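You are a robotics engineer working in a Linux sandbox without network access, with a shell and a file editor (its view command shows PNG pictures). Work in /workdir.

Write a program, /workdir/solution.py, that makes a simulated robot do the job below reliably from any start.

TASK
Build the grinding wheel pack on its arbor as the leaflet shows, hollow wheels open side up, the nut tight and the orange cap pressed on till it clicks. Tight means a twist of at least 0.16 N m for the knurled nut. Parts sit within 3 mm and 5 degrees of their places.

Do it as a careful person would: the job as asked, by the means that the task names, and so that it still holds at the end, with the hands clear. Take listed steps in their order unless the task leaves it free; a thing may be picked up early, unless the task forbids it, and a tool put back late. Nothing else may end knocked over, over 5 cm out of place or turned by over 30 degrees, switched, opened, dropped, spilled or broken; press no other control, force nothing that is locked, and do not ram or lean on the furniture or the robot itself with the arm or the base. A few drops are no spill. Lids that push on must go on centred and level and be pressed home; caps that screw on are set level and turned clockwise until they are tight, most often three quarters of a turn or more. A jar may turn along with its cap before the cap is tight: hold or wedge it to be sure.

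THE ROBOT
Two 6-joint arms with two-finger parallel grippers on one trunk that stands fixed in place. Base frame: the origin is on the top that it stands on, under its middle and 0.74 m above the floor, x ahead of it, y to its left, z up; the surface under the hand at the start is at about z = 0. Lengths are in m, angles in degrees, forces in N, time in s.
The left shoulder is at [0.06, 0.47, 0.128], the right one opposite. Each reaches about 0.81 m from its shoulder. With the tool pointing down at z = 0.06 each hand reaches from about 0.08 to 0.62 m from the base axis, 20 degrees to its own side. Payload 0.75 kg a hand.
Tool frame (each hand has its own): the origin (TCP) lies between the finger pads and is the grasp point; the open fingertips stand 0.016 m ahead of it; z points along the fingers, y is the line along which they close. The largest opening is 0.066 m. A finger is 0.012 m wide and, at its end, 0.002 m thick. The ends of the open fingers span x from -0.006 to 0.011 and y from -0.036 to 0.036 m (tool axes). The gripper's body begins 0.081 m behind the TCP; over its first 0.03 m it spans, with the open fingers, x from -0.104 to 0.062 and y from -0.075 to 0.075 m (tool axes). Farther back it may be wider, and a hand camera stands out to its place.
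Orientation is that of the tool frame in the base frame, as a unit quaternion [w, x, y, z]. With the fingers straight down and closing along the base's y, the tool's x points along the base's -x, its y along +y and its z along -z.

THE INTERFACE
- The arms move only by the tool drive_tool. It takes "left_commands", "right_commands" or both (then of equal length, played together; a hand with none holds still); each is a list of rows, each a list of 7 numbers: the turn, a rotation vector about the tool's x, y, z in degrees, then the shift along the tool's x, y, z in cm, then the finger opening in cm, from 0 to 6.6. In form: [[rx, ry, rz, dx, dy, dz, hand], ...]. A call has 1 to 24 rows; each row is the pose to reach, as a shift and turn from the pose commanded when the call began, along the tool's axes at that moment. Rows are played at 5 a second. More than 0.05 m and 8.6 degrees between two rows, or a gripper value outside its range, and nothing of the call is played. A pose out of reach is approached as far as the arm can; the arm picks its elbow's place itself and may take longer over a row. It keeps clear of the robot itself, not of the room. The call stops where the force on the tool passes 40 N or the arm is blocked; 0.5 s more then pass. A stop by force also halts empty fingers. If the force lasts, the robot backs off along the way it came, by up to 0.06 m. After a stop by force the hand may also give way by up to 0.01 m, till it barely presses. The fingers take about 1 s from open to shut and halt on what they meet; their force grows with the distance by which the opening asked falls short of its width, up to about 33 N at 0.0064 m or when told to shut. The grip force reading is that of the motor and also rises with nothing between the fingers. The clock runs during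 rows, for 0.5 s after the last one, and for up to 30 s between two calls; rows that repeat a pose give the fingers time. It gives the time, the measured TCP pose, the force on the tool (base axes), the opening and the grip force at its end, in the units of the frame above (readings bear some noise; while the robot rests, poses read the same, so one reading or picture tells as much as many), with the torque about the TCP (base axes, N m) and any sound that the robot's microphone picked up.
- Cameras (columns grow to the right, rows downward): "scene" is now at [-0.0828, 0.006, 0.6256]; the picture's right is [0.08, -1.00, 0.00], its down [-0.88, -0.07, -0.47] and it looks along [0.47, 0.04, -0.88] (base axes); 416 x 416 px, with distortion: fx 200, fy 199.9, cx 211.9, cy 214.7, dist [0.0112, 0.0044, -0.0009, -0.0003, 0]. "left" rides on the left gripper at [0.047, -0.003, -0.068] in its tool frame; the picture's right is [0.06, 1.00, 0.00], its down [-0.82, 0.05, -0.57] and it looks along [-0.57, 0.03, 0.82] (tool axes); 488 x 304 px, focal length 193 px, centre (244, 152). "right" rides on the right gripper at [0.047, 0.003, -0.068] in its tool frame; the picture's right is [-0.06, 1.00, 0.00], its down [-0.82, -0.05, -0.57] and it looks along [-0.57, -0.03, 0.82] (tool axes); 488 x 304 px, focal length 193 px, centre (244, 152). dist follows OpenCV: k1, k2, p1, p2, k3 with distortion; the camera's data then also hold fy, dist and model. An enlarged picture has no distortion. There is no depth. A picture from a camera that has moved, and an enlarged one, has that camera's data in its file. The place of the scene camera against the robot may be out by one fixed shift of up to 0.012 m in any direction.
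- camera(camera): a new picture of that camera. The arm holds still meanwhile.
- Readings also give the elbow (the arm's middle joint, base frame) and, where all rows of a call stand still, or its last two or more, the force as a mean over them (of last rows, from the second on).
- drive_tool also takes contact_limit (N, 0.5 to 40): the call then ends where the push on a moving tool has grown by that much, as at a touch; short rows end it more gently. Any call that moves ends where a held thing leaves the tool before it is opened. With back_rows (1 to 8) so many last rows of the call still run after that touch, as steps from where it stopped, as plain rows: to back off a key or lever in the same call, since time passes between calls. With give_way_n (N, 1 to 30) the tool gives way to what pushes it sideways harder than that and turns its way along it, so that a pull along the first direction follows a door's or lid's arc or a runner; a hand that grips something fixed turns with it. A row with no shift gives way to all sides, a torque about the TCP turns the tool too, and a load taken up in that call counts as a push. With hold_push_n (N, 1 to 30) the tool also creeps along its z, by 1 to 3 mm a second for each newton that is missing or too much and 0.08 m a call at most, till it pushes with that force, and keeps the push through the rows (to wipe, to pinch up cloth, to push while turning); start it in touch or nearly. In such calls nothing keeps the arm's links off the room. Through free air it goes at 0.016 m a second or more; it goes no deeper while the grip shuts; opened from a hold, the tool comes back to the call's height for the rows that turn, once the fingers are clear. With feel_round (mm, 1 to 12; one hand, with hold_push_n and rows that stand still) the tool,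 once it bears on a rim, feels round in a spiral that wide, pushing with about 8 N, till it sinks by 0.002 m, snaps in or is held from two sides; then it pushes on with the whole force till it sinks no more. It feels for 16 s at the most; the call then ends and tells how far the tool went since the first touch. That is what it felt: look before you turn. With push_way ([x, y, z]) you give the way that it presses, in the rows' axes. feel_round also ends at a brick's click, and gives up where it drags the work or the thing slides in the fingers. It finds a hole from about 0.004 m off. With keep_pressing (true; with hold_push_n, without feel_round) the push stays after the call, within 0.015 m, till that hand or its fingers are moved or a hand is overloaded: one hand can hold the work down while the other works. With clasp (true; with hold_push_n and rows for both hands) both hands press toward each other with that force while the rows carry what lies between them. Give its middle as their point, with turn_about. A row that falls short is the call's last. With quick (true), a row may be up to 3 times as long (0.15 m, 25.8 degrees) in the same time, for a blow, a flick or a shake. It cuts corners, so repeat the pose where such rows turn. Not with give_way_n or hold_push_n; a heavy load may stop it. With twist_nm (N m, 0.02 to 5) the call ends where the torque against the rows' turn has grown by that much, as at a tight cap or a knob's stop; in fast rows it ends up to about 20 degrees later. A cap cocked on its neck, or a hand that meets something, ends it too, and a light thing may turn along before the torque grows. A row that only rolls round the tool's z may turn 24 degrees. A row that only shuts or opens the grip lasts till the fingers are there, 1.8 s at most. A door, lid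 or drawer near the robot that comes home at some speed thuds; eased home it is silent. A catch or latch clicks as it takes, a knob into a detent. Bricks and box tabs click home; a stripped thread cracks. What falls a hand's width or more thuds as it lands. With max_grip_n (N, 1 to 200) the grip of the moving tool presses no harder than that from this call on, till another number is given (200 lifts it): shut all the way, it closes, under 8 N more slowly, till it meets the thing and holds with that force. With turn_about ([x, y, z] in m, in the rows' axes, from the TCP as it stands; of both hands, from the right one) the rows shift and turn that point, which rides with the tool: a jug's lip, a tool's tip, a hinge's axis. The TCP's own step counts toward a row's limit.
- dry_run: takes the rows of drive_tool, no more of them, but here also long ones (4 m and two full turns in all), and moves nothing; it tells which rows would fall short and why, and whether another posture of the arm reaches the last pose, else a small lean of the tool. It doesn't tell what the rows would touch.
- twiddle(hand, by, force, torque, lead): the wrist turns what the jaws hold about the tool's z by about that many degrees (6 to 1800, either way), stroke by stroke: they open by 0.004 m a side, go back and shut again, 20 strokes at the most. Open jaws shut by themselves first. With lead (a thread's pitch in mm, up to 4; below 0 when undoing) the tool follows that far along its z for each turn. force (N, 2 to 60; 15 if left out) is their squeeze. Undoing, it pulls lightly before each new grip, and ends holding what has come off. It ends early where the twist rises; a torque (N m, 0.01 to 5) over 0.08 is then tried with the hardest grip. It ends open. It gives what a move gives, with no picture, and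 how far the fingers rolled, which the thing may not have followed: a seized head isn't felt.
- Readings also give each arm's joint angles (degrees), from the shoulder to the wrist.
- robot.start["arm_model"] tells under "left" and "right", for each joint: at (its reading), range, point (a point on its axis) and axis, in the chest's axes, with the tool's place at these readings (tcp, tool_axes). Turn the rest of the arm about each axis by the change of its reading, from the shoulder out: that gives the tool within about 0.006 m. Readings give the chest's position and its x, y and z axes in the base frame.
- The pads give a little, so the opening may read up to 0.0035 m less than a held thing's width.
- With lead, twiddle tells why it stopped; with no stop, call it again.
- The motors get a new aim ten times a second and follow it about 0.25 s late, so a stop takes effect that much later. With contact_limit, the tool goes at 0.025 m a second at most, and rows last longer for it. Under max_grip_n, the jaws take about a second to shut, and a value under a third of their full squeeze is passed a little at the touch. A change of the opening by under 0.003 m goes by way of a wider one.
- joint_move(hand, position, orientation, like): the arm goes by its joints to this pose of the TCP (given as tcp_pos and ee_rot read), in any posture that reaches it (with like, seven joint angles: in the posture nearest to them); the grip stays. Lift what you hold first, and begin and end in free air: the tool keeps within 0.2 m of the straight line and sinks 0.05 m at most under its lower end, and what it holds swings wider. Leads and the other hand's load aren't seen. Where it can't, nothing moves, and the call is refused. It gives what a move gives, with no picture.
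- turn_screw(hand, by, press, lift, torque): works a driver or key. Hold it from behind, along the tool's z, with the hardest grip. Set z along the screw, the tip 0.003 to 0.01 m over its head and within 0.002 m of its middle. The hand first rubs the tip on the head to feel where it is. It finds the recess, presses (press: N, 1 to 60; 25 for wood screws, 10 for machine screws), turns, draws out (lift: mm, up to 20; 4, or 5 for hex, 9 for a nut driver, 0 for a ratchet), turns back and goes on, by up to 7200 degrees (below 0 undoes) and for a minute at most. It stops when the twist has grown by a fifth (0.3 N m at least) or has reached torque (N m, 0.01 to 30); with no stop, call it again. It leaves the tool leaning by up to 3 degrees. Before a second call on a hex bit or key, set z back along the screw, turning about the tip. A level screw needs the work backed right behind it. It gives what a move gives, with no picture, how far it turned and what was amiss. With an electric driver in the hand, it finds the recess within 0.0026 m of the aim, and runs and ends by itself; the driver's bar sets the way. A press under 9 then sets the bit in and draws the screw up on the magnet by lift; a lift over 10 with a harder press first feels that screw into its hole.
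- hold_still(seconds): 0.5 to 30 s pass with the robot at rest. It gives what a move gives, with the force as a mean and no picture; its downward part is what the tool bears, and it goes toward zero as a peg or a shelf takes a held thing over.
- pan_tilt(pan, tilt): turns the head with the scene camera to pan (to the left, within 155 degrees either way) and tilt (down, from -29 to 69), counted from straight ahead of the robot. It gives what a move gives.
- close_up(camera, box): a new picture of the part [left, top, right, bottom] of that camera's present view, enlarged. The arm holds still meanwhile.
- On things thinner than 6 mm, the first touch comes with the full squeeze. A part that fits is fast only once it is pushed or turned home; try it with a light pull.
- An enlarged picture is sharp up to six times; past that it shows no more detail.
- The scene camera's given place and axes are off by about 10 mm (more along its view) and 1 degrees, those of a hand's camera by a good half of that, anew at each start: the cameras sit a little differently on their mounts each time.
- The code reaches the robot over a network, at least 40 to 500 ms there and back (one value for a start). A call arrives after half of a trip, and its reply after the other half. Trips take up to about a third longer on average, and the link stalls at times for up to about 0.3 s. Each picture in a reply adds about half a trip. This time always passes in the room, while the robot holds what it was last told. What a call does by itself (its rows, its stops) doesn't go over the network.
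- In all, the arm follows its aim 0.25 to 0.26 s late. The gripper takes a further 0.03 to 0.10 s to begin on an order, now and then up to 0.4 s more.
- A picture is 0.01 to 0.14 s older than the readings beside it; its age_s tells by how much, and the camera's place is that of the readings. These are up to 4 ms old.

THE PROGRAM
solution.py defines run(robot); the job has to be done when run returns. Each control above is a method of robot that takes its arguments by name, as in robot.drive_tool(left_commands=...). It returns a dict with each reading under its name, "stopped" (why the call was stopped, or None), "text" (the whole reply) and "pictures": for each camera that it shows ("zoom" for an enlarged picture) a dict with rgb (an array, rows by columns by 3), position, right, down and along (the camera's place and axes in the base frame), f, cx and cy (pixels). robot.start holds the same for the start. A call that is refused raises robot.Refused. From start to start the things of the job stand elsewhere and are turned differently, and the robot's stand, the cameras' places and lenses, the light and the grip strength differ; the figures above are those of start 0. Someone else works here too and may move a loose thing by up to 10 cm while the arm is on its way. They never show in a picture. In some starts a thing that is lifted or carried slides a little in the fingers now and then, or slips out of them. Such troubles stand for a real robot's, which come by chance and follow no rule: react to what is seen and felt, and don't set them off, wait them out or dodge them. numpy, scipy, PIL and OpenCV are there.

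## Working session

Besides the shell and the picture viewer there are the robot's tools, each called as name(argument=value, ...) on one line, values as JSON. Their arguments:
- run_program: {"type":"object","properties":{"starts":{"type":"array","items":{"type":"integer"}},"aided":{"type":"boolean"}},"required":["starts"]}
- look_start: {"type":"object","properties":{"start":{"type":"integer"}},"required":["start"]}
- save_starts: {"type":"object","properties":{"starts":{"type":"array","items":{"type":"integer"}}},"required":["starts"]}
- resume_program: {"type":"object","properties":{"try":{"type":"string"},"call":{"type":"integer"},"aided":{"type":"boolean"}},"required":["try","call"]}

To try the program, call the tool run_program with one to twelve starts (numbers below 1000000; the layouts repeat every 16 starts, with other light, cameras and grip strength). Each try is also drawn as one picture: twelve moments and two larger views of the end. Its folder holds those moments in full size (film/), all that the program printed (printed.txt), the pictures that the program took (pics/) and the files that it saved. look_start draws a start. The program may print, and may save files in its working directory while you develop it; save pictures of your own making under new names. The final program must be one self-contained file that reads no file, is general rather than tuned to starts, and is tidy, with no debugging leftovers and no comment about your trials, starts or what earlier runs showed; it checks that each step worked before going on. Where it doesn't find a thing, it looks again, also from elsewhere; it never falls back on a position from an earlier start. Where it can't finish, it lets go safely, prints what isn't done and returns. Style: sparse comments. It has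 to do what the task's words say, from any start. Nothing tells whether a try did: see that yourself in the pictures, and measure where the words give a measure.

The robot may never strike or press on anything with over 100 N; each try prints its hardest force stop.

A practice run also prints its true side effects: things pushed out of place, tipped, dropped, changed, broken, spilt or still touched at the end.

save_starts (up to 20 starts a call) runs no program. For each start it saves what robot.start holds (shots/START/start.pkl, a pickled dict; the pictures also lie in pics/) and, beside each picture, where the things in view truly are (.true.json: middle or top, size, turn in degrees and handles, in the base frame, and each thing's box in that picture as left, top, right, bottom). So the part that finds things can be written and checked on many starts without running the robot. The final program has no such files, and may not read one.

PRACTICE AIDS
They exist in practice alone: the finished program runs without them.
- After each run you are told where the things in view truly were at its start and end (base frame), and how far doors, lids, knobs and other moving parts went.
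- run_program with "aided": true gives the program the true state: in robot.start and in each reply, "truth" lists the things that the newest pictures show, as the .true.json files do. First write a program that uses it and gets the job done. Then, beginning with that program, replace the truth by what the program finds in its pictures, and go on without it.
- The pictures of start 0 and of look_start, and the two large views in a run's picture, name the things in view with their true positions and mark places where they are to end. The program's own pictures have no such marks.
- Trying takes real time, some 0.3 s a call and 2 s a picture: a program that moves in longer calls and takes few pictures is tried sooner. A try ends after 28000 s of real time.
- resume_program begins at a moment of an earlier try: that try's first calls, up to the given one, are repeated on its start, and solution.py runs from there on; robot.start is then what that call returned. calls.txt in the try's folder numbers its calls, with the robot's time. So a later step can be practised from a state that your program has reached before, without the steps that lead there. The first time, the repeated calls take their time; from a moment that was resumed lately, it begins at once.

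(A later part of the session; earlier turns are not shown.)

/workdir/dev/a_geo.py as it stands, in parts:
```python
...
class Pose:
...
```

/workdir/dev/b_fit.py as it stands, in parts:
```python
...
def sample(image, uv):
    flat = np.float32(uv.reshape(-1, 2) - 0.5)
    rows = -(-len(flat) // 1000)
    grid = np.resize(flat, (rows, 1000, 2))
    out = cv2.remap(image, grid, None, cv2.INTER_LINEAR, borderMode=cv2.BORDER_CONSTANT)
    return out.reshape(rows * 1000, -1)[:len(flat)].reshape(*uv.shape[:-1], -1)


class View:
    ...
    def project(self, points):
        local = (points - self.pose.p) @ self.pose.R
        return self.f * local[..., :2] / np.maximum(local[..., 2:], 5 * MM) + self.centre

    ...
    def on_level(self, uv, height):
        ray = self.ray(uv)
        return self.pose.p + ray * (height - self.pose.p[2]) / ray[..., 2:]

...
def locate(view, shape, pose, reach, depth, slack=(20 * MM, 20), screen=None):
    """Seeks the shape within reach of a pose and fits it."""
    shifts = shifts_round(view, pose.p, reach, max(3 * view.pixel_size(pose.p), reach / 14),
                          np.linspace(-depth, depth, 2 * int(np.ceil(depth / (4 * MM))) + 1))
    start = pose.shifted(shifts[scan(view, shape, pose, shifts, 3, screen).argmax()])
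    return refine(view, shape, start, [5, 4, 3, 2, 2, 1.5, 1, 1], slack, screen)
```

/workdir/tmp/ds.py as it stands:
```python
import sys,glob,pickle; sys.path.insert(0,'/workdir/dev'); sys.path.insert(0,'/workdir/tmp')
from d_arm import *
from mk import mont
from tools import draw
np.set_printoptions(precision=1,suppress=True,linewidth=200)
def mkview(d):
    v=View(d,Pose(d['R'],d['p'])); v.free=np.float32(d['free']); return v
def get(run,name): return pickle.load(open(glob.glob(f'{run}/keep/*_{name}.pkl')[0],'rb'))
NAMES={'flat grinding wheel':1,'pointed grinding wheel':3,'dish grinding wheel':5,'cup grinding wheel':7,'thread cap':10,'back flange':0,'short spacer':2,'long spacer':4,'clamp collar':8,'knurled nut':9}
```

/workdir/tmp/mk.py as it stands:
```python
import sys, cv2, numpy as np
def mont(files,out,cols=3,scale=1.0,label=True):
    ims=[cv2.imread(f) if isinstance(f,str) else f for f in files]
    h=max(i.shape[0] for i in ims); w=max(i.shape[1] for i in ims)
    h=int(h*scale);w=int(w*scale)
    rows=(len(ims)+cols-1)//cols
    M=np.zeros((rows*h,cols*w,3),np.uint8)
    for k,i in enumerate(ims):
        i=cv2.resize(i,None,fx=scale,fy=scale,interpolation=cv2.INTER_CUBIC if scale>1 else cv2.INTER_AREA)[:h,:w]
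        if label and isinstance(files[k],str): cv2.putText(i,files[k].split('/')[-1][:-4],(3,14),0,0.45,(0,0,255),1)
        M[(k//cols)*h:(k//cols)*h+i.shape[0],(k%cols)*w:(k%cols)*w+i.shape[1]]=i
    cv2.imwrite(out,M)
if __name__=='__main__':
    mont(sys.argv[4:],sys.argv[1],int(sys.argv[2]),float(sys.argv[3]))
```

View /workdir/tmp/a.png

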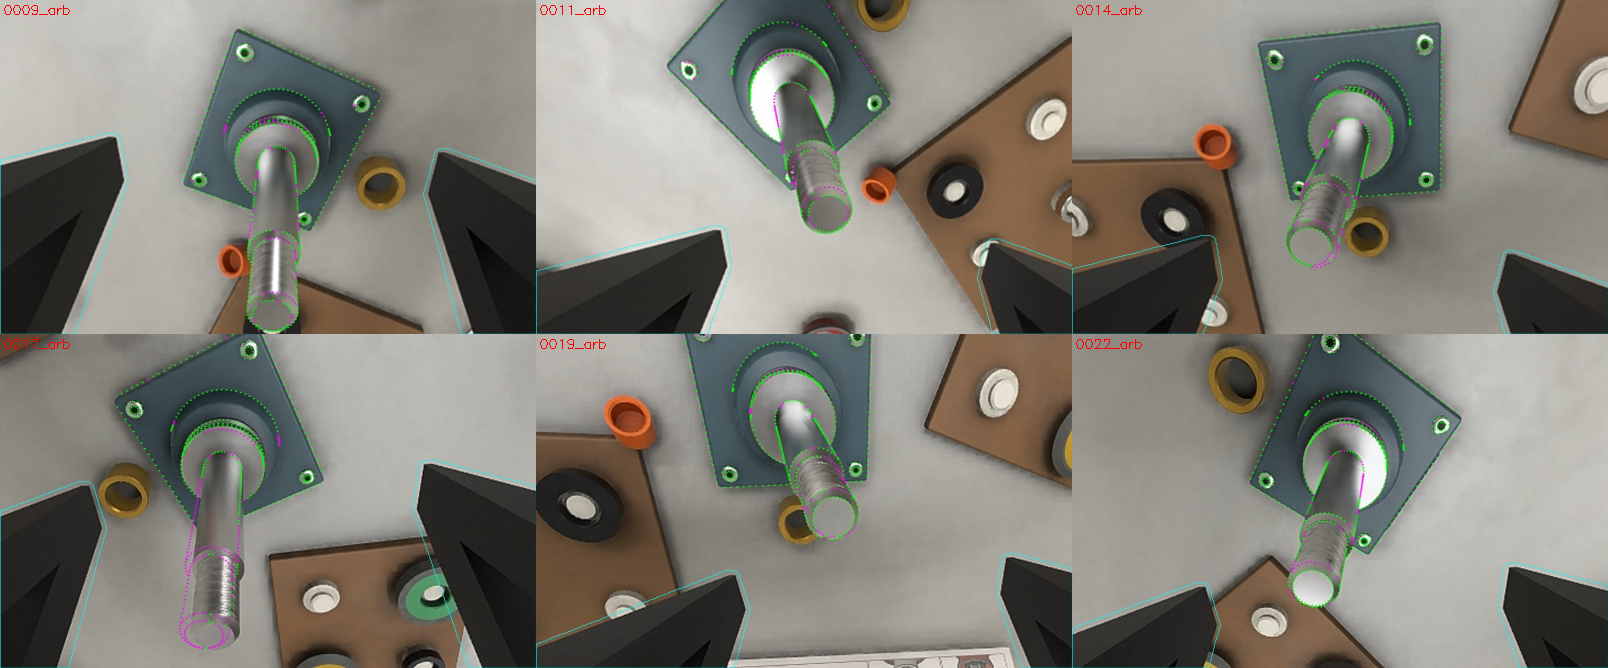

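```bash
cd /workdir
cat > tmp/col.py <<'EOF'
from ds import *
import collections
runs=sorted(glob.glob('runs/01[12]_start*'))
C=collections.defaultdict(list)
for run in runs:
    T=get(run,'truth'); R,p=get(run,'arbor'); tiles=[mkview(d) for d in get(run,'tiles')]; off=[]
    def add(name,v,pts):
        uv=v.project(pts)
        if (uv<3).any() or (uv>v.size-3).any(): return
        px=sample(v.image,uv); C[name].append(np.median(cv2.cvtColor(px[None],cv2.COLOR_RGB2HSV)[0],0))
    w=np.linspace(0,6.28,30); circ=np.c_[np.cos(w),np.sin(w),0*w]
    for t in T:
        if t['name'] in NAMES and t['tilt']==0:
            part=PACK[NAMES[t['name']]]; c=np.array(t['centre']); v=min(tiles,key=lambda v:norm(v.project(c)-208))
            P=locate(v,part.shape,Pose(p=c),0.02,0,(0.01,0.5)); q=v.on_level(v.project(P.p),c[2]); off.append(q-c)
            r={'thread cap':5,'dish grinding wheel':22,'cup grinding wheel':22}.get(t['name'],13.2 if part.radius<0.02 else 17)
            add(t['name'],v,P(circ*r*MM+Z*(part.height/2-(0.002 if r==22 else 0))))
        if t['name']=='peg board':
            c=np.array(t['centre']); v=min(tiles,key=lambda v:norm(v.project(c)-208)); add('board',v,c+circ*0.01)
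    add('table',tiles[4],np.array([0.25,0.45,0])+circ*0.02); add('plate',tiles[5],p+[-0.02,0.042,0.01]+circ*0.002)
    for t,z,h in get(run,'hover'):
        if t['tilt']: continue
        part=PACK[NAMES[t['name']]]; v=mkview(h); P=locate(v,part.shape,Pose(p=t['centre']),0.02,0.004,(0.01,0.5))
        r={'thread cap':5,'dish grinding wheel':22,'cup grinding wheel':22}.get(t['name'],13.2); add('H '+t['name'],v,P(circ*r*MM+Z*(part.height/2-(0.002 if r==22 else 0))))
    off=np.array(off)*1e3; print(run,'scene offset',np.median(off,0),'spread',np.abs(off-np.median(off,0)).max(0), [l for l in open(run+'/out.txt') if 'worst' in l][-1][-11:-1])
np.set_printoptions(precision=2)
for k,v in sorted(C.items()):
    v=np.array(v); print(f'{k:26s}',len(v),'H',np.percentile(v[:,0],[0,50,100]),'S',np.percentile(v[:,1],[0,50,100]),'V',np.percentile(v[:,2],[0,50,100]))
EOF
PYTHONPATH=tmp python3 tmp/col.py
```

```text
Traceback (most recent call last):
  File "/workdir/tmp/col.py", line 1, in <module>
    from ds import *
  File "/workdir/tmp/ds.py", line 2, in <module>
    from d_arm import *
  File "/workdir/dev/d_arm.py", line 1, in <module>
    from c_models import *  # DEV
    ^^^^^^^^^^^^^^^^^^^^^^
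  File "/workdir/dev/c_models.py", line 1, in <module>
    from b_fit import *  # DEV
    ^^^^^^^^^^^^^^^^^^^
  File "/workdir/dev/b_fit.py", line 1, in <module>
    from a_geo import *  # DEV
    ^^^^^^^^^^^^^^^^^^^
  File "/workdir/dev/a_geo.py", line 1, in <module>
    import cv2
ModuleNotFoundError: No module named 'cv2'
```

```bash
cd /workdir && ls && wc -l dev/*.py && cat dev/a_geo.py dev/b_fit.py
```

```text
dev
pics
runs
shots
solution.py
start0
tmp
   63 dev/a_geo.py
  205 dev/b_fit.py
   52 dev/base.py
   94 dev/c_models.py
  229 dev/d_arm.py
   38 dev/dbg.py
   50 dev/tools.py
  731 total
import cv2
import numpy as np
from scipy.optimize import least_squares
from scipy.spatial.transform import Rotation

MM = 0.001
X, Y, Z = np.eye(3)
DOWN = np.diag([-1.0, 1.0, -1.0])
norm = np.linalg.norm


def unit(v):
    return v / (norm(v, axis=-1, keepdims=True) + 1e-12)


def turn(degrees):
    return Rotation.from_rotvec(np.radians(degrees)).as_matrix()


def turn_of(R):
    return np.degrees(Rotation.from_matrix(R).as_rotvec())


def angle(a, b):
    return np.degrees(np.arccos(np.clip(unit(a) @ unit(b), -1, 1)))


def swing(a, b):
    """The least rotation that takes direction a to direction b."""
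    axis = np.cross(a, b)
    if norm(axis) < 1e-9:
        axis = np.cross(a, X if abs(a[0]) < 0.9 else Y)
    return turn(unit(axis) * angle(a, b))


class Pose:
    def __init__(self, R=np.eye(3), p=np.zeros(3)):
        self.R, self.p = np.array(R, float), np.array(p, float)

    def __matmul__(self, other):
        return Pose(self.R @ other.R, self(other.p))

    def __call__(self, points):
        return np.asarray(points) @ self.R.T + self.p

    @property
    def inv(self):
        return Pose(self.R.T, -self.p @ self.R)

    @property
    def z(self):
        return self.R[:, 2]

    def shifted(self, by):
        return Pose(self.R, self.p + by)

    def turned(self, R, about=None):
        about = self.p if about is None else about
        return Pose(R @ self.R, about + R @ (self.p - about))


def upright(p, axis=Z):
    return Pose(swing(Z, axis), p)
from a_geo import *  # DEV


def sample(image, uv):
    flat = np.float32(uv.reshape(-1, 2) - 0.5)
    rows = -(-len(flat) // 1000)
    grid = np.resize(flat, (rows, 1000, 2))
    out = cv2.remap(image, grid, None, cv2.INTER_LINEAR, borderMode=cv2.BORDER_CONSTANT)
    return out.reshape(rows * 1000, -1)[:len(flat)].reshape(*uv.shape[:-1], -1)


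class View:
    """A picture with its camera's pose, and the edges in it."""

    def __init__(self, picture, pose):
        self.rgb, self.pose, self.f = picture["rgb"], pose, picture["f"]
        self.centre = np.array([picture["cx"], picture["cy"]], float)
        self.size = np.array(self.rgb.shape[1::-1])
        self.free = np.ones(self.rgb.shape[:2], np.float32)
        self.image = cv2.GaussianBlur(np.float32(self.rgb) / 255, (0, 0), 1.0)
        tone = np.sqrt(self.image + 0.01)
        gx, gy = (cv2.Sobel(tone, cv2.CV_32F, *d) / 8 for d in ((1, 0), (0, 1)))
        self.tensor = np.dstack([(gx * gx).sum(2), (gx * gy).sum(2), (gy * gy).sum(2)])
        self.strength = np.sqrt(self.tensor[..., 0] + self.tensor[..., 2])
        self.floor = 3 * np.median(self.strength) + 0.004
        self.fields = {}

    def project(self, points):
        local = (points - self.pose.p) @ self.pose.R
        return self.f * local[..., :2] / np.maximum(local[..., 2:], 5 * MM) + self.centre

    def ray(self, uv):
        flat = (np.asarray(uv, float) - self.centre) / self.f
        return unit(np.concatenate([flat, np.ones_like(flat[..., :1])], -1) @ self.pose.R.T)

    def on_level(self, uv, height):
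        ray = self.ray(uv)
        return self.pose.p + ray * (height - self.pose.p[2]) / ray[..., 2:]

    def pixel_size(self, point):
        return max((point - self.pose.p) @ self.pose.z, 5 * MM) / self.f

    def lines(self, points, tangents):
        """Where edge points fall in the picture, and their normals there."""
        uv = self.project(points)
        along = unit(self.project(points + 0.1 * MM * tangents) - uv)
        return uv, along[..., ::-1] * [1, -1]

    def field(self, blur):
        """Thin edges as doubled-angle vectors, spread by so many pixels."""
        if blur not in self.fields:
            a, b = self.tensor[..., 0] - self.tensor[..., 2], 2 * self.tensor[..., 1]
            way = np.arctan2(b, a) / 2
            step = np.dstack([np.cos(way), np.sin(way)])
            grid = np.dstack(np.meshgrid(*map(np.arange, self.size))) + 0.5
            beside = np.maximum(sample(self.strength, grid + step), sample(self.strength, grid - step))
            power = self.strength ** 2
            gain = (self.strength >= beside[..., 0]) / (power + self.floor ** 2)
            thin = np.float32(np.dstack([a * gain, b * gain]))
            self.fields[blur] = cv2.GaussianBlur(thin, (0, 0), blur) * np.float32(2.5 * blur)
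        return self.fields[blur]

    def support(self, uv, normal, blur):
        field = sample(self.field(blur), uv)
        nx, ny = normal[..., 0], normal[..., 1]
        return np.clip(field[..., 0] * (nx * nx - ny * ny) + field[..., 1] * 2 * nx * ny, -0.3, 1)

    def nearest_edges(self, uv, normal, spread):
        """For each point the offset along its normal to the likeliest edge, and a weight."""
        offsets = np.arange(-np.ceil(2.5 * spread) - 1, np.ceil(2.5 * spread) + 1.1, 1.0)
        t = sample(self.tensor, uv[:, None] + offsets[:, None] * normal[:, None])
        nx, ny = normal[:, :1], normal[:, 1:]
        across = t[..., 0] * nx * nx + 2 * t[..., 1] * nx * ny + t[..., 2] * ny * ny
        g = np.sqrt(np.maximum(across, 0))
        left, mid, right = g[:, :-2], g[:, 1:-1], g[:, 2:]
        peak = (mid > left) & (mid >= right) & (across > 0.7 * (t[..., 0] + t[..., 2]))[:, 1:-1]
        at = offsets[1:-1] + 0.5 * (left - right) / np.minimum(left - 2 * mid + right, -1e-9) * peak
        weight = peak * mid ** 2 / (mid ** 2 + self.floor ** 2) * np.exp(-0.5 * (at / spread) ** 2)
        best = np.arange(len(uv)), weight.argmax(1)
        return at[best], weight[best] * sample(self.free, uv)[:, 0]


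class Shape:
    """Bodies of revolution on one axis, each an outline of (radius, height) in mm."""
    CELL = 0.25

    def __init__(self, *outlines, faint=()):
        self.outlines = [np.array(o, float) for o in outlines]
        corners = np.vstack(self.outlines)
        self.radius, self.low, self.high = corners[:, 0].max(), corners[:, 1].min(), corners[:, 1].max()
        self.circles = np.array([c for c in np.unique(corners, axis=0) if c[0] > 0 and tuple(c) not in faint])
        solid = np.zeros((int((self.high - self.low) / self.CELL) + 9, int(self.radius / self.CELL) + 5), np.uint8)
        for outline in self.outlines:
            cv2.fillPoly(solid, [np.int32(np.round((outline - [0, self.low]) / self.CELL + [0, 4]))], 1)
        self.solid = cv2.erode(solid, np.ones((3, 3), np.uint8)) > 0
        self.cache = {}

    def hides(self, points, eye):
        """Whether the body lies between these points and the eye, all in its own frame."""
        points, ray = points / MM, unit(eye - points)
        flat = np.maximum(ray[:, 0] ** 2 + ray[:, 1] ** 2, 1e-9)
        middle = -(points[:, :2] * ray[:, :2]).sum(1) / flat
        half = np.sqrt(np.maximum(middle ** 2 - ((points[:, :2] ** 2).sum(1) - self.radius ** 2) / flat, 0))
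        ends = (np.array([[self.low], [self.high]]) - points[:, 2]) / np.where(abs(ray[:, 2]) > 1e-6, ray[:, 2], 1e-6)
        first = np.maximum(np.maximum(middle - half, ends.min(0)), 0.6)
        last = np.maximum(np.minimum(middle + half, ends.max(0)), first)
        steps = first[:, None] + (last - first)[:, None] * np.linspace(0, 1, 40) ** 1.5
        path = points[:, None] + steps[..., None] * ray[:, None]
        col = np.minimum(np.hypot(path[..., 0], path[..., 1]) / self.CELL + 0.5, self.solid.shape[1] - 1)
        row = np.clip((path[..., 2] - self.low) / self.CELL + 4.5, 0, self.solid.shape[0] - 1)
        return self.solid[row.astype(int), col.astype(int)].any(1)

    def facing(self, out, up):
        """The visible edges for an eye at (out, 0, up), in mm."""
        points, tangents = [], []
        for r, z in self.circles:
            way = np.linspace(0, 2 * np.pi, int(24 + 1.6 * r), endpoint=False)
            points.append(np.c_[r * np.cos(way), r * np.sin(way), 0 * way + z])
            tangents.append(np.c_[-np.sin(way), np.cos(way), 0 * way])
        for outline in self.outlines:
            for a, b in zip(outline, outline[1:]):
                rise = b - a
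                cos = (a[0] - rise[0] * (a[1] - up) / rise[1]) / max(out, 1e-3) if abs(rise[1]) > 3 else 2
                if abs(cos) < 1 and a[0] > 0:
                    r, z = (a + np.linspace(0, 1, int(norm(rise) / 2.5) + 3)[1:-1, None] * rise).T
                    for sin in np.sqrt(1 - cos * cos) * np.array([1, -1]):
                        points.append(np.c_[r * cos, r * sin, z])
                        tangents.append(np.tile(unit(np.array([rise[0] * cos, rise[0] * sin, rise[1]])), (len(r), 1)))
        points, tangents = np.vstack(points) * MM, np.vstack(tangents)
        seen = ~self.hides(points, np.array([out, 0, up]) * MM)
        return points[seen], tangents[seen]

    def edges(self, eye):
        """The visible edge points and their tangents, in the shape's own frame."""
        out, reach = np.hypot(eye[0], eye[1]), norm(eye)
        key = round(np.degrees(np.arctan2(out, eye[2])) / 2), round(np.log(reach) * 8)
        if key not in self.cache:
            lean, reach = np.radians(2 * key[0]), np.exp(key[1] / 8) / MM
            self.cache[key] = self.facing(reach * np.sin(lean), reach * np.cos(lean))
        R = turn(Z * np.degrees(np.arctan2(eye[1], eye[0])))
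        points, tangents = self.cache[key]
        return points @ R.T, tangents @ R.T


def visible(view, shape, pose, screen=None):
    points, tangents = shape.edges(pose.inv(view.pose.p))
    if screen:
        body, place = screen
        seen = ~body.hides((place.inv @ pose)(points), place.inv(view.pose.p))
        points, tangents = points[seen], tangents[seen]
    return points, tangents


def match(view, shape, pose, screen=None, blur=1.0):
    """The share of the shape's edges that the picture shows, and the share that it could show."""
    points, tangents = visible(view, shape, pose, screen)
    uv, normal = view.lines(pose(points), tangents @ pose.R.T)
    free = sample(view.free, uv)[:, 0]
    return (view.support(uv, normal, blur) * free).sum() / max(free.sum(), 10), free.mean()


def refine(view, shape, pose, spreads, slack=(20 * MM, 20), screen=None, prior=None):
    """Draws the pose onto the picture's edges; slack (m, degrees) ties it to the prior."""
    prior = prior or pose
    stiff = np.repeat([1 / slack[0], 1 / np.radians(slack[1])], 3) * 3
    for spread in spreads:
        points, tangents = visible(view, shape, pose, screen)
        world = pose(points)
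        uv, normal = view.lines(world, tangents @ pose.R.T)
        offset, weight = view.nearest_edges(uv, normal, spread)
        local = (world - view.pose.p) @ view.pose.R
        slope = np.c_[normal, -(normal * local[:, :2]).sum(1) / local[:, 2]] * view.f / local[:, 2:] @ view.pose.R.T
        rows = np.c_[slope, np.cross(world - pose.p, slope)]
        away = np.r_[prior.p - pose.p, np.radians(turn_of(prior.R @ pose.R.T))]
        weight = weight / spread ** 2
        step = np.linalg.solve(rows.T @ (rows * weight[:, None]) + np.diag(stiff ** 2),
                               rows.T @ (weight * offset) + stiff ** 2 * away)
        pose = Pose(turn(np.degrees(step[3:])) @ pose.R, pose.p + step[:3])
    return pose


def scan(view, shape, pose, shifts, blur, screen=None):
    """The edge support of the pose under each of these shifts."""
    points, tangents = visible(view, shape, pose, screen)
    skip = max(1, len(points) // 130)
    world = pose(points[::skip])
    _, normal = view.lines(world, tangents[::skip] @ pose.R.T)
    return view.support(view.project(world + shifts[:, None]), normal, blur).mean(1)


def shifts_round(view, point, reach, step, depths=(0,)):
    ray = unit(point - view.pose.p)
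    across = swing(Z, ray)[:, :2]
    line = np.arange(-round(reach / step), round(reach / step) + 1) * step
    flat = np.stack(np.meshgrid(line, line), -1).reshape(-1, 2)
    flat = flat[norm(flat, axis=1) <= reach * 1.05]
    return np.vstack([flat @ across.T + ray * depth for depth in depths])


def locate(view, shape, pose, reach, depth, slack=(20 * MM, 20), screen=None):
    """Seeks the shape within reach of a pose and fits it."""
    shifts = shifts_round(view, pose.p, reach, max(3 * view.pixel_size(pose.p), reach / 14),
                          np.linspace(-depth, depth, 2 * int(np.ceil(depth / (4 * MM))) + 1))
    start = pose.shifted(shifts[scan(view, shape, pose, shifts, 3, screen).argmax()])
    return refine(view, shape, start, [5, 4, 3, 2, 2, 1.5, 1, 1], slack, screen)
```

```bash
cd /workdir && cat dev/c_models.py dev/d_arm.py
```

```text
from b_fit import *  # DEV


class Fingers:
    """The outline of both fingertips at an opening, in the tool frame."""
    LINES = [((8.4, 0, 16), (-1.4, 0, 16), 10, 0.15, 0.85),
             ((-1.4, 0, 16), (-16.1, 4.1, -24), 24, 0.05, 1),
             ((8.4, 1.85, 16), (12.4, 10.75, -4), 20, 0.08, 1)]

    def __init__(self, opening):
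        points, tangents = [], []
        for side in (1, -1):
            for a, b, count, first, last in self.LINES:
                a, b = ((np.array(end) * MM + Y * opening / 2) * [1, side, 1] for end in (a, b))
                points.append(a + (b - a) * np.linspace(first, last, count)[:, None])
                tangents.append(np.tile(unit(b - a), (count, 1)))
        self.outline = np.vstack(points), np.vstack(tangents)

    def edges(self, eye):
        return self.outline


def finger_corners(opening, side):
    rings = [(16, -1.4, 8.4, 0, 1.9), (-24, -16.1, 16.4, 3, 20), (-50, -26, 20, 4, 28)]
    corners = [(x, y, z) for z, x0, x1, y0, y1 in rings for x in (x0, x1) for y in (y0, y1)]
    return (np.array(corners) * MM + Y * opening / 2) * [1, side, 1]


def ring(radius, height, bore=10.25, marks=()):
    top = [(bore, height / 2 - 1)] + [(r, height / 2) for r in (bore + 1, *marks, radius)]
    return top + [(r, -z) for r, z in top[::-1]] + top[:1]


def bowl(height, floor, base, band):
    low, high = -height / 2, height / 2
    return [(10.25, low + 1), (10.25, low + 7), (11.25, low + 8), (floor, low + 8), (24.75, high), (28, high),
            (28, high - band), (base, low), (11.25, low), (10.25, low + 1)]


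class Part:
    def __init__(self, name, outline, colour, hollow=False):
        self.name, self.outline, self.colour, self.hollow = name, np.array(outline, float), colour, hollow
        self.shape = Shape(outline)
        self.radius, self.height = self.shape.radius * MM, 2 * self.shape.high * MM
        self.rise = 8 * MM if hollow else self.height


POINTED = [(10.25, 4), (11.25, 5), (21.5, 5), (23.5, 5), (28, 0), (23.5, -5), (21.5, -5), (11.25, -5), (10.25, -4),
           (10.25, 4)]
SPACER = Part("short spacer", ring(15, 10), "steel")
NUT = Part("knurled nut", ring(15, 20, 8.25), "steel")
CAP = Part("orange cap", [(0, 8), (9, 8), (11, 6), (11, -8), (8, -8), (8, 5), (0, 5)], "orange", True)
PACK = [Part("back flange", ring(21, 9), "black"),
        Part("flat wheel", ring(27, 10, marks=[21.5]), "green"),
        SPACER,
        Part("pointed wheel", POINTED, "yellow"),
        Part("long spacer", ring(15, 19), "brass"),
        Part("dish wheel", bowl(14, 17.5, 20, 2), "blue", True),
        SPACER,
        Part("cup wheel", bowl(20, 18, 22, 3.5), "red", True),
        Part("clamp collar", ring(16.5, 9), "black"),
        NUT, CAP]
SEAT, SHOULDER, TIP = 44 * MM, 134 * MM, 168 * MM


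def seat_of(step):
    return SEAT + sum(part.rise for part in PACK[:step])


class Arbor(Shape):
    """The arbor on its foot plate, with so many parts of the pack on it."""
    OUTLINE = [(0, 10), (32, 10), (32, 26), (19, 26), (19, 30.7), (22.2, 30.7), (22.2, 36), (17, 36), (17, 38.7),
               (22.2, 38.7), (22.2, 44), (10, 44), (10, 131.7), (8, 134.2), (8, 166), (6.25, 167.8), (0, 167.8)]

    def __init__(self, steps=0):
        stack = [part.outline + [0, (seat_of(i) + part.height / 2) / MM] for i, part in enumerate(PACK[:steps])]
        super().__init__(self.OUTLINE, *stack, faint=[(32, 26), (19, 26), (19, 30.7), (17, 36), (17, 38.7)])

    def edges(self, eye):
        points, tangents = [], []
        along = np.linspace(-0.92, 0.92, 24)[:, None]
        for out, way, half, length in ((X, Y, 45, 50), (-X, Y, 45, 50), (Y, X, 50, 45), (-Y, X, 50, 45)):
            points.append(out * half + way * length * along + Z * (0.4 if eye @ out / MM > half + 3 else 8.2))
            tangents.append(way + 0 * along)
        way = np.linspace(0, 2 * np.pi, 10, endpoint=False)
        spokes = np.c_[np.cos(way), np.sin(way), 0 * way]
        for screw in ((36, 41), (36, -41), (-36, 41), (-36, -41)):
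            for radius, height in ((2.15, 12.1), (4.55, 10.6)):
                points.append(spokes * radius + [*screw, height])
                tangents.append(np.cross(Z, spokes))
        points, tangents = np.vstack(points) * MM, np.vstack(tangents)
        seen = ~self.hides(points, eye)
        body = super().edges(eye)
        return np.vstack([body[0], points[seen]]), np.vstack([body[1], tangents[seen]])
from c_models import *  # DEV
from dbg import note, shot, keep  # DEV

OPEN = 0.066


class Trouble(Exception):
    pass


def camera_pose(picture):
    axes = np.array([picture["right"], picture["down"], picture["along"]]).T
    return Pose(Rotation.from_matrix(axes).as_matrix(), picture["position"])


def facing_down(yaw, lean=0):
    return turn(Z * yaw) @ DOWN @ turn(-Y * lean)


def enlarged(robot, camera, lens, local, radius):
    """A close-up of what lies within the radius of a point in the camera's frame."""
    size = np.array(lens["rgb"].shape[1::-1])
    depth = max(local[2], 0.02)
    half = size / 2 * np.clip(2 * lens["f"] * radius / depth / size[1], 1 / 6, 1)
    middle = np.clip(lens["f"] * local[:2] / depth + [lens["cx"], lens["cy"]], half, size - half)
    box = [int(round(v)) for v in (*(middle - half), *(middle + half))]
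    return robot.close_up(camera=camera, box=box)["pictures"]["zoom"]


class Arm:
    """One arm with its hand and camera. Poses are true ones: the readings less the joints' offsets."""
    JOINTS = [0, 1, 3, 4, 5, 6]

    def __init__(self, robot, side):
        self.robot, self.side, self.sign = robot, side, 1 if side == "left" else -1
        model = robot.start["arm_model"][side]
        chest = Pose(np.array(robot.start["chest axes"]).T, robot.start["chest position"])
        self.rest, self.limits = np.array(model["at"])[self.JOINTS], np.array(model["range"])[self.JOINTS]
        self.points = chest(np.array(model["point"])[self.JOINTS])
        self.axes = unit(np.array(model["axis"])[self.JOINTS] @ chest.R.T)
        self.rest_tool = chest @ Pose(Rotation.from_matrix(np.array(model["tool_axes"]).T).as_matrix(), model["tcp"])
        self.shoulder = self.points[1]
        self.offsets, self.slack, self.aim = np.zeros(6), np.zeros(6), OPEN
        self.read(robot.start)
        self.lens = robot.start["pictures"][side]
        self.mount = self.stated_mount = self.pose.inv @ camera_pose(self.lens)

    def chain(self, joints):
        """The tool's pose at these joint angles, and the Jacobian."""
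        link, points, axes = Pose(), [], []
        for R, point, axis in zip(turn(self.axes * (joints - self.rest)[:, None]), self.points, self.axes):
            points.append(link(point))
            axes.append(link.R @ axis)
            link = link @ Pose(R, point - R @ point)
        tool = link @ self.rest_tool
        return tool, np.vstack([np.cross(axes, tool.p - points).T, np.transpose(axes)])

    def heading(self, point):
        return np.degrees(np.arctan2(*(point - self.shoulder)[1::-1]))

    def solve(self, pose, joints=None):
        """The joint angles for a pose, near the given ones or else with the elbow up; None out of reach."""
        if joints is None:
            heading = self.heading(pose.p - 0.2 * pose.z)
            yaw = np.degrees(np.arctan2(-pose.R[0, 1], pose.R[1, 1]))
            joints = np.array([-self.sign * heading, 0, 90, 0, 80, self.sign * ((yaw - heading + 180) % 360 - 180)])
        for _ in range(25):
            tool, jacobian = self.chain(joints)
            miss = np.r_[pose.p - tool.p, np.radians(turn_of(pose.R @ tool.R.T))]
            if abs(miss).max() < 2e-5:
                return joints
            step = np.degrees(np.linalg.solve(jacobian.T @ jacobian + 1e-6 * np.eye(6), jacobian.T @ miss))
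            joints = joints + step * min(1, 20 / abs(step).max())
        return None

    def reach(self, pose):
        """The joint angles for a pose that lies well within the arm's range, else None."""
        joints = self.solve(pose)
        if joints is not None and (abs(joints - self.limits.mean(1)) < np.ptp(self.limits, axis=1) / 2 - 8).all():
            return joints if joints[4] > 15 and joints[2] > 30 else None

    def read(self, reply):
        self.reply = reply
        w, x, y, z = reply[self.side + "_ee_rot"]
        self.joints = np.array(reply[self.side + "_joint angles"])[self.JOINTS]
        self.note_pose(Pose(Rotation.from_quat([x, y, z, w]).as_matrix(), reply[self.side + "_tcp_pos"]))
        self.opening = reply[self.side + "_opening"]
        self.force, self.torque = np.array(reply[self.side + "_ft_force"]), np.array(reply[self.side + "_ft_torque"])

    def note_pose(self, stated):
        joints = self.solve(stated, self.joints)
        self.joints = self.joints if joints is None else joints

    @property
    def pose(self):
        return self.chain(self.joints + self.offsets)[0]

    def play(self):
        """Half of the band in which each joint sticks, in degrees."""
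        return np.array([0.27, 1.5 * norm((self.pose.p - self.shoulder)[:2]), 0.5, 0.15, 0.2, 0.15])

    def drive(self, poses, **options):
        rows = [[*map(float, turn_of(pose.R)), *map(float, pose.p * 100), float(self.aim * 100)] for pose in poses]
        self.read(self.robot.drive_tool(**{self.side + "_commands": rows}, **options))
        return self.reply["stopped"]

    def follow(self, path, **options):
        """Drives through these poses, leading each joint by its play. Tells why it stopped, if it did."""
        path = list(path)
        while path:
            play, before, slack = self.play(), self.joints, self.slack
            origin = self.chain(before + slack)[0].inv
            joints, turning, rows = before, before, [Pose()]
            while path and len(rows) < 21:
                joints = self.solve(path.pop(0), joints + self.offsets)
                if joints is None:
                    raise Trouble("a pose is out of reach")
                joints = joints - self.offsets
                moves = abs(joints - turning) > 0.08
                slack = np.where(moves, np.sign(joints - turning) * play, slack)
                turning = np.where(moves, joints, turning)
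                rows += between(rows[-1], origin @ self.chain(joints + slack)[0], 0.047, 8)
            stopped = self.drive(rows[1:], **options)
            self.slack = np.clip(slack + (0 if stopped else joints - self.joints), -play, play)
            moved = (abs(self.joints - before) > 0.15) & ((self.joints - before) * slack > 0)
            self.slack = np.where(moved, slack, self.slack)
            if stopped:
                note('   stopped', stopped[:90])  # DEV
                return stopped

    def move(self, target, step=0.025, **options):
        """A straight move."""
        return self.follow(between(self.pose, target, step, 5, eased), **options)

    def sweep(self, target, joints=None):
        """A straight move on which the tool turns the way that the wrist can follow."""
        start, first = self.pose, self.joints + self.offsets
        last = self.solve(target) if joints is None else joints
        if last is None:
            raise Trouble("a pose is out of reach")
        shares = eased(max(norm(target.p - start.p) / 0.03, abs(last - first).max() / 6))
        turns = [self.chain(first + (last - first) * s)[0].R for s in shares]
        return self.follow([Pose(R, start.p + (target.p - start.p) * s) for R, s in zip(turns, shares)])

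    def settle(self, target, across=1 * MM, along=2 * MM, tries=5, way=Z):
        """Moves until the tool is within these distances of the target, across and along the way."""
        for left in range(tries, -1, -1):
            miss = self.pose.p - target.p
            if norm(np.cross(miss, way)) < across and abs(miss @ way) < along \
                    and norm(turn_of(self.pose.R @ target.R.T)) < 1.2:
                return True
            if not left or self.move(target):
                return False
            note('   settle', (self.pose.p - target.p) / MM, turn_of(self.pose.R @ target.R.T), self.force)  # DEV

    def fingers(self, opening, **options):
        self.aim = min(opening, OPEN)
        self.drive([Pose()] * 2, **options)

    def snap(self, picture):
        self.note_pose(camera_pose(picture) @ self.stated_mount.inv)
        tool = self.pose
        view = View(picture, tool @ self.mount)
        for side in (1, -1):
            hull = cv2.convexHull(np.int32(view.project(tool(finger_corners(self.opening, side)))))
            cv2.fillPoly(view.free, [hull], 0)
            cv2.polylines(view.free, [hull], True, 0, 7)
        return view

    def look(self, point, radius):
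        return self.snap(enlarged(self.robot, self.side, self.lens, (self.pose @ self.mount).inv(point), radius))

    def find_mount(self):
        """Finds how the camera truly sits, from the fingertips in its picture."""
        picture = enlarged(self.robot, self.side, self.lens, Z * 0.09, 0.042)
        view, fingers = View(picture, self.stated_mount), Fingers(self.opening)
        light = np.clip((view.image.max(2) - 0.2) / 0.15, 0, 1)
        outline = View(dict(picture, rgb=np.uint8(np.dstack([light] * 3) * 200 + 30)), view.pose)
        shifts = shifts_round(view, Z * 16 * MM, 22 * MM, 1.5 * MM, np.arange(-22, 23, 2) * MM)
        seen = Pose(p=shifts[scan(outline, fingers, Pose(), shifts, view.f / 96).argmax()])
        seen = refine(outline, fingers, seen, [4, 3, 2, 2], (20 * MM, 0.5))
        seen = refine(view, fingers, seen, [1.5, 1, 1, 1], (20 * MM, 2), prior=Pose())
        self.mount = self.first_mount = seen.inv @ self.stated_mount
        note('mount', self.side, seen.p / MM, turn_of(seen.R), match(view, fingers, seen)[0])  # DEV
        return match(view, fingers, seen)[0] > 0.6


def eased(steps):
    """Shares of a way of so many steps, with a gentle start and end."""
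    if steps <= 2:
        return np.linspace(0, 1, int(np.ceil(max(steps, 1))) + 1)[1:]
    speed = np.r_[0.5, np.ones(int(np.ceil(steps)) - 1), 0.5]
    return np.cumsum(speed) / speed.sum()


def between(start, end, step, degrees, spacing=lambda steps: np.linspace(0, 1, int(steps) + 2)[1:]):
    spin = turn_of(end.R @ start.R.T)
    shares = spacing(max(norm(end.p - start.p) / step, norm(spin) / degrees))
    return [Pose(turn(spin * s) @ start.R, start.p + (end.p - start.p) * s) for s in shares]


def calibrate(arms, sightings, arbor):
    """Fits the joints' offsets and the arbor's place to the hands' sightings of the arbor."""
    spread = np.tile([0.6, 0.7, 0.7, 1.5, 1.5, 3, 0.5, 0.5, 0.5, 0.5, 0.5, 0.5], 2)

    def unpack(values):
        for arm, own in zip(arms, values[3:].reshape(2, 12)):
            arm.offsets, arm.mount = own[:6], Pose(turn(own[6:9]), own[9:] * MM) @ arm.first_mount
        return Pose(turn(Z * values[2]), [values[0] * MM, values[1] * MM, 0])

    def misfit(values):
        place, misses = unpack(values), [values[3:] / spread]
        for arm, joints, seen in sightings:
            seen = arm.chain(joints + arm.offsets)[0] @ arm.mount @ seen
            misses += [(seen(Z * 0.1) - place(Z * 0.1)) / (0.6 * MM), turn_of(seen.R @ place.R.T) / 0.25]
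        return np.concatenate(misses)

    fit = least_squares(misfit, np.r_[arbor.p[:2] / MM, turn_of(arbor.R)[2], np.zeros(24)], loss="soft_l1", max_nfev=25)
    note('calibrated', fit.x[:3], fit.x[3:15], fit.x[15:], 'worst', abs(fit.fun[24:]).max())  # DEV
    return unpack(fit.x)


class Head:
    def __init__(self, robot):
        self.robot, self.lens, self.error = robot, robot.start["pictures"]["scene"], Pose()

    def look(self, point, radius):
        picture = enlarged(self.robot, "scene", self.lens, (self.error @ camera_pose(self.lens)).inv(point), radius)
        return View(picture, self.error @ camera_pose(picture))
```

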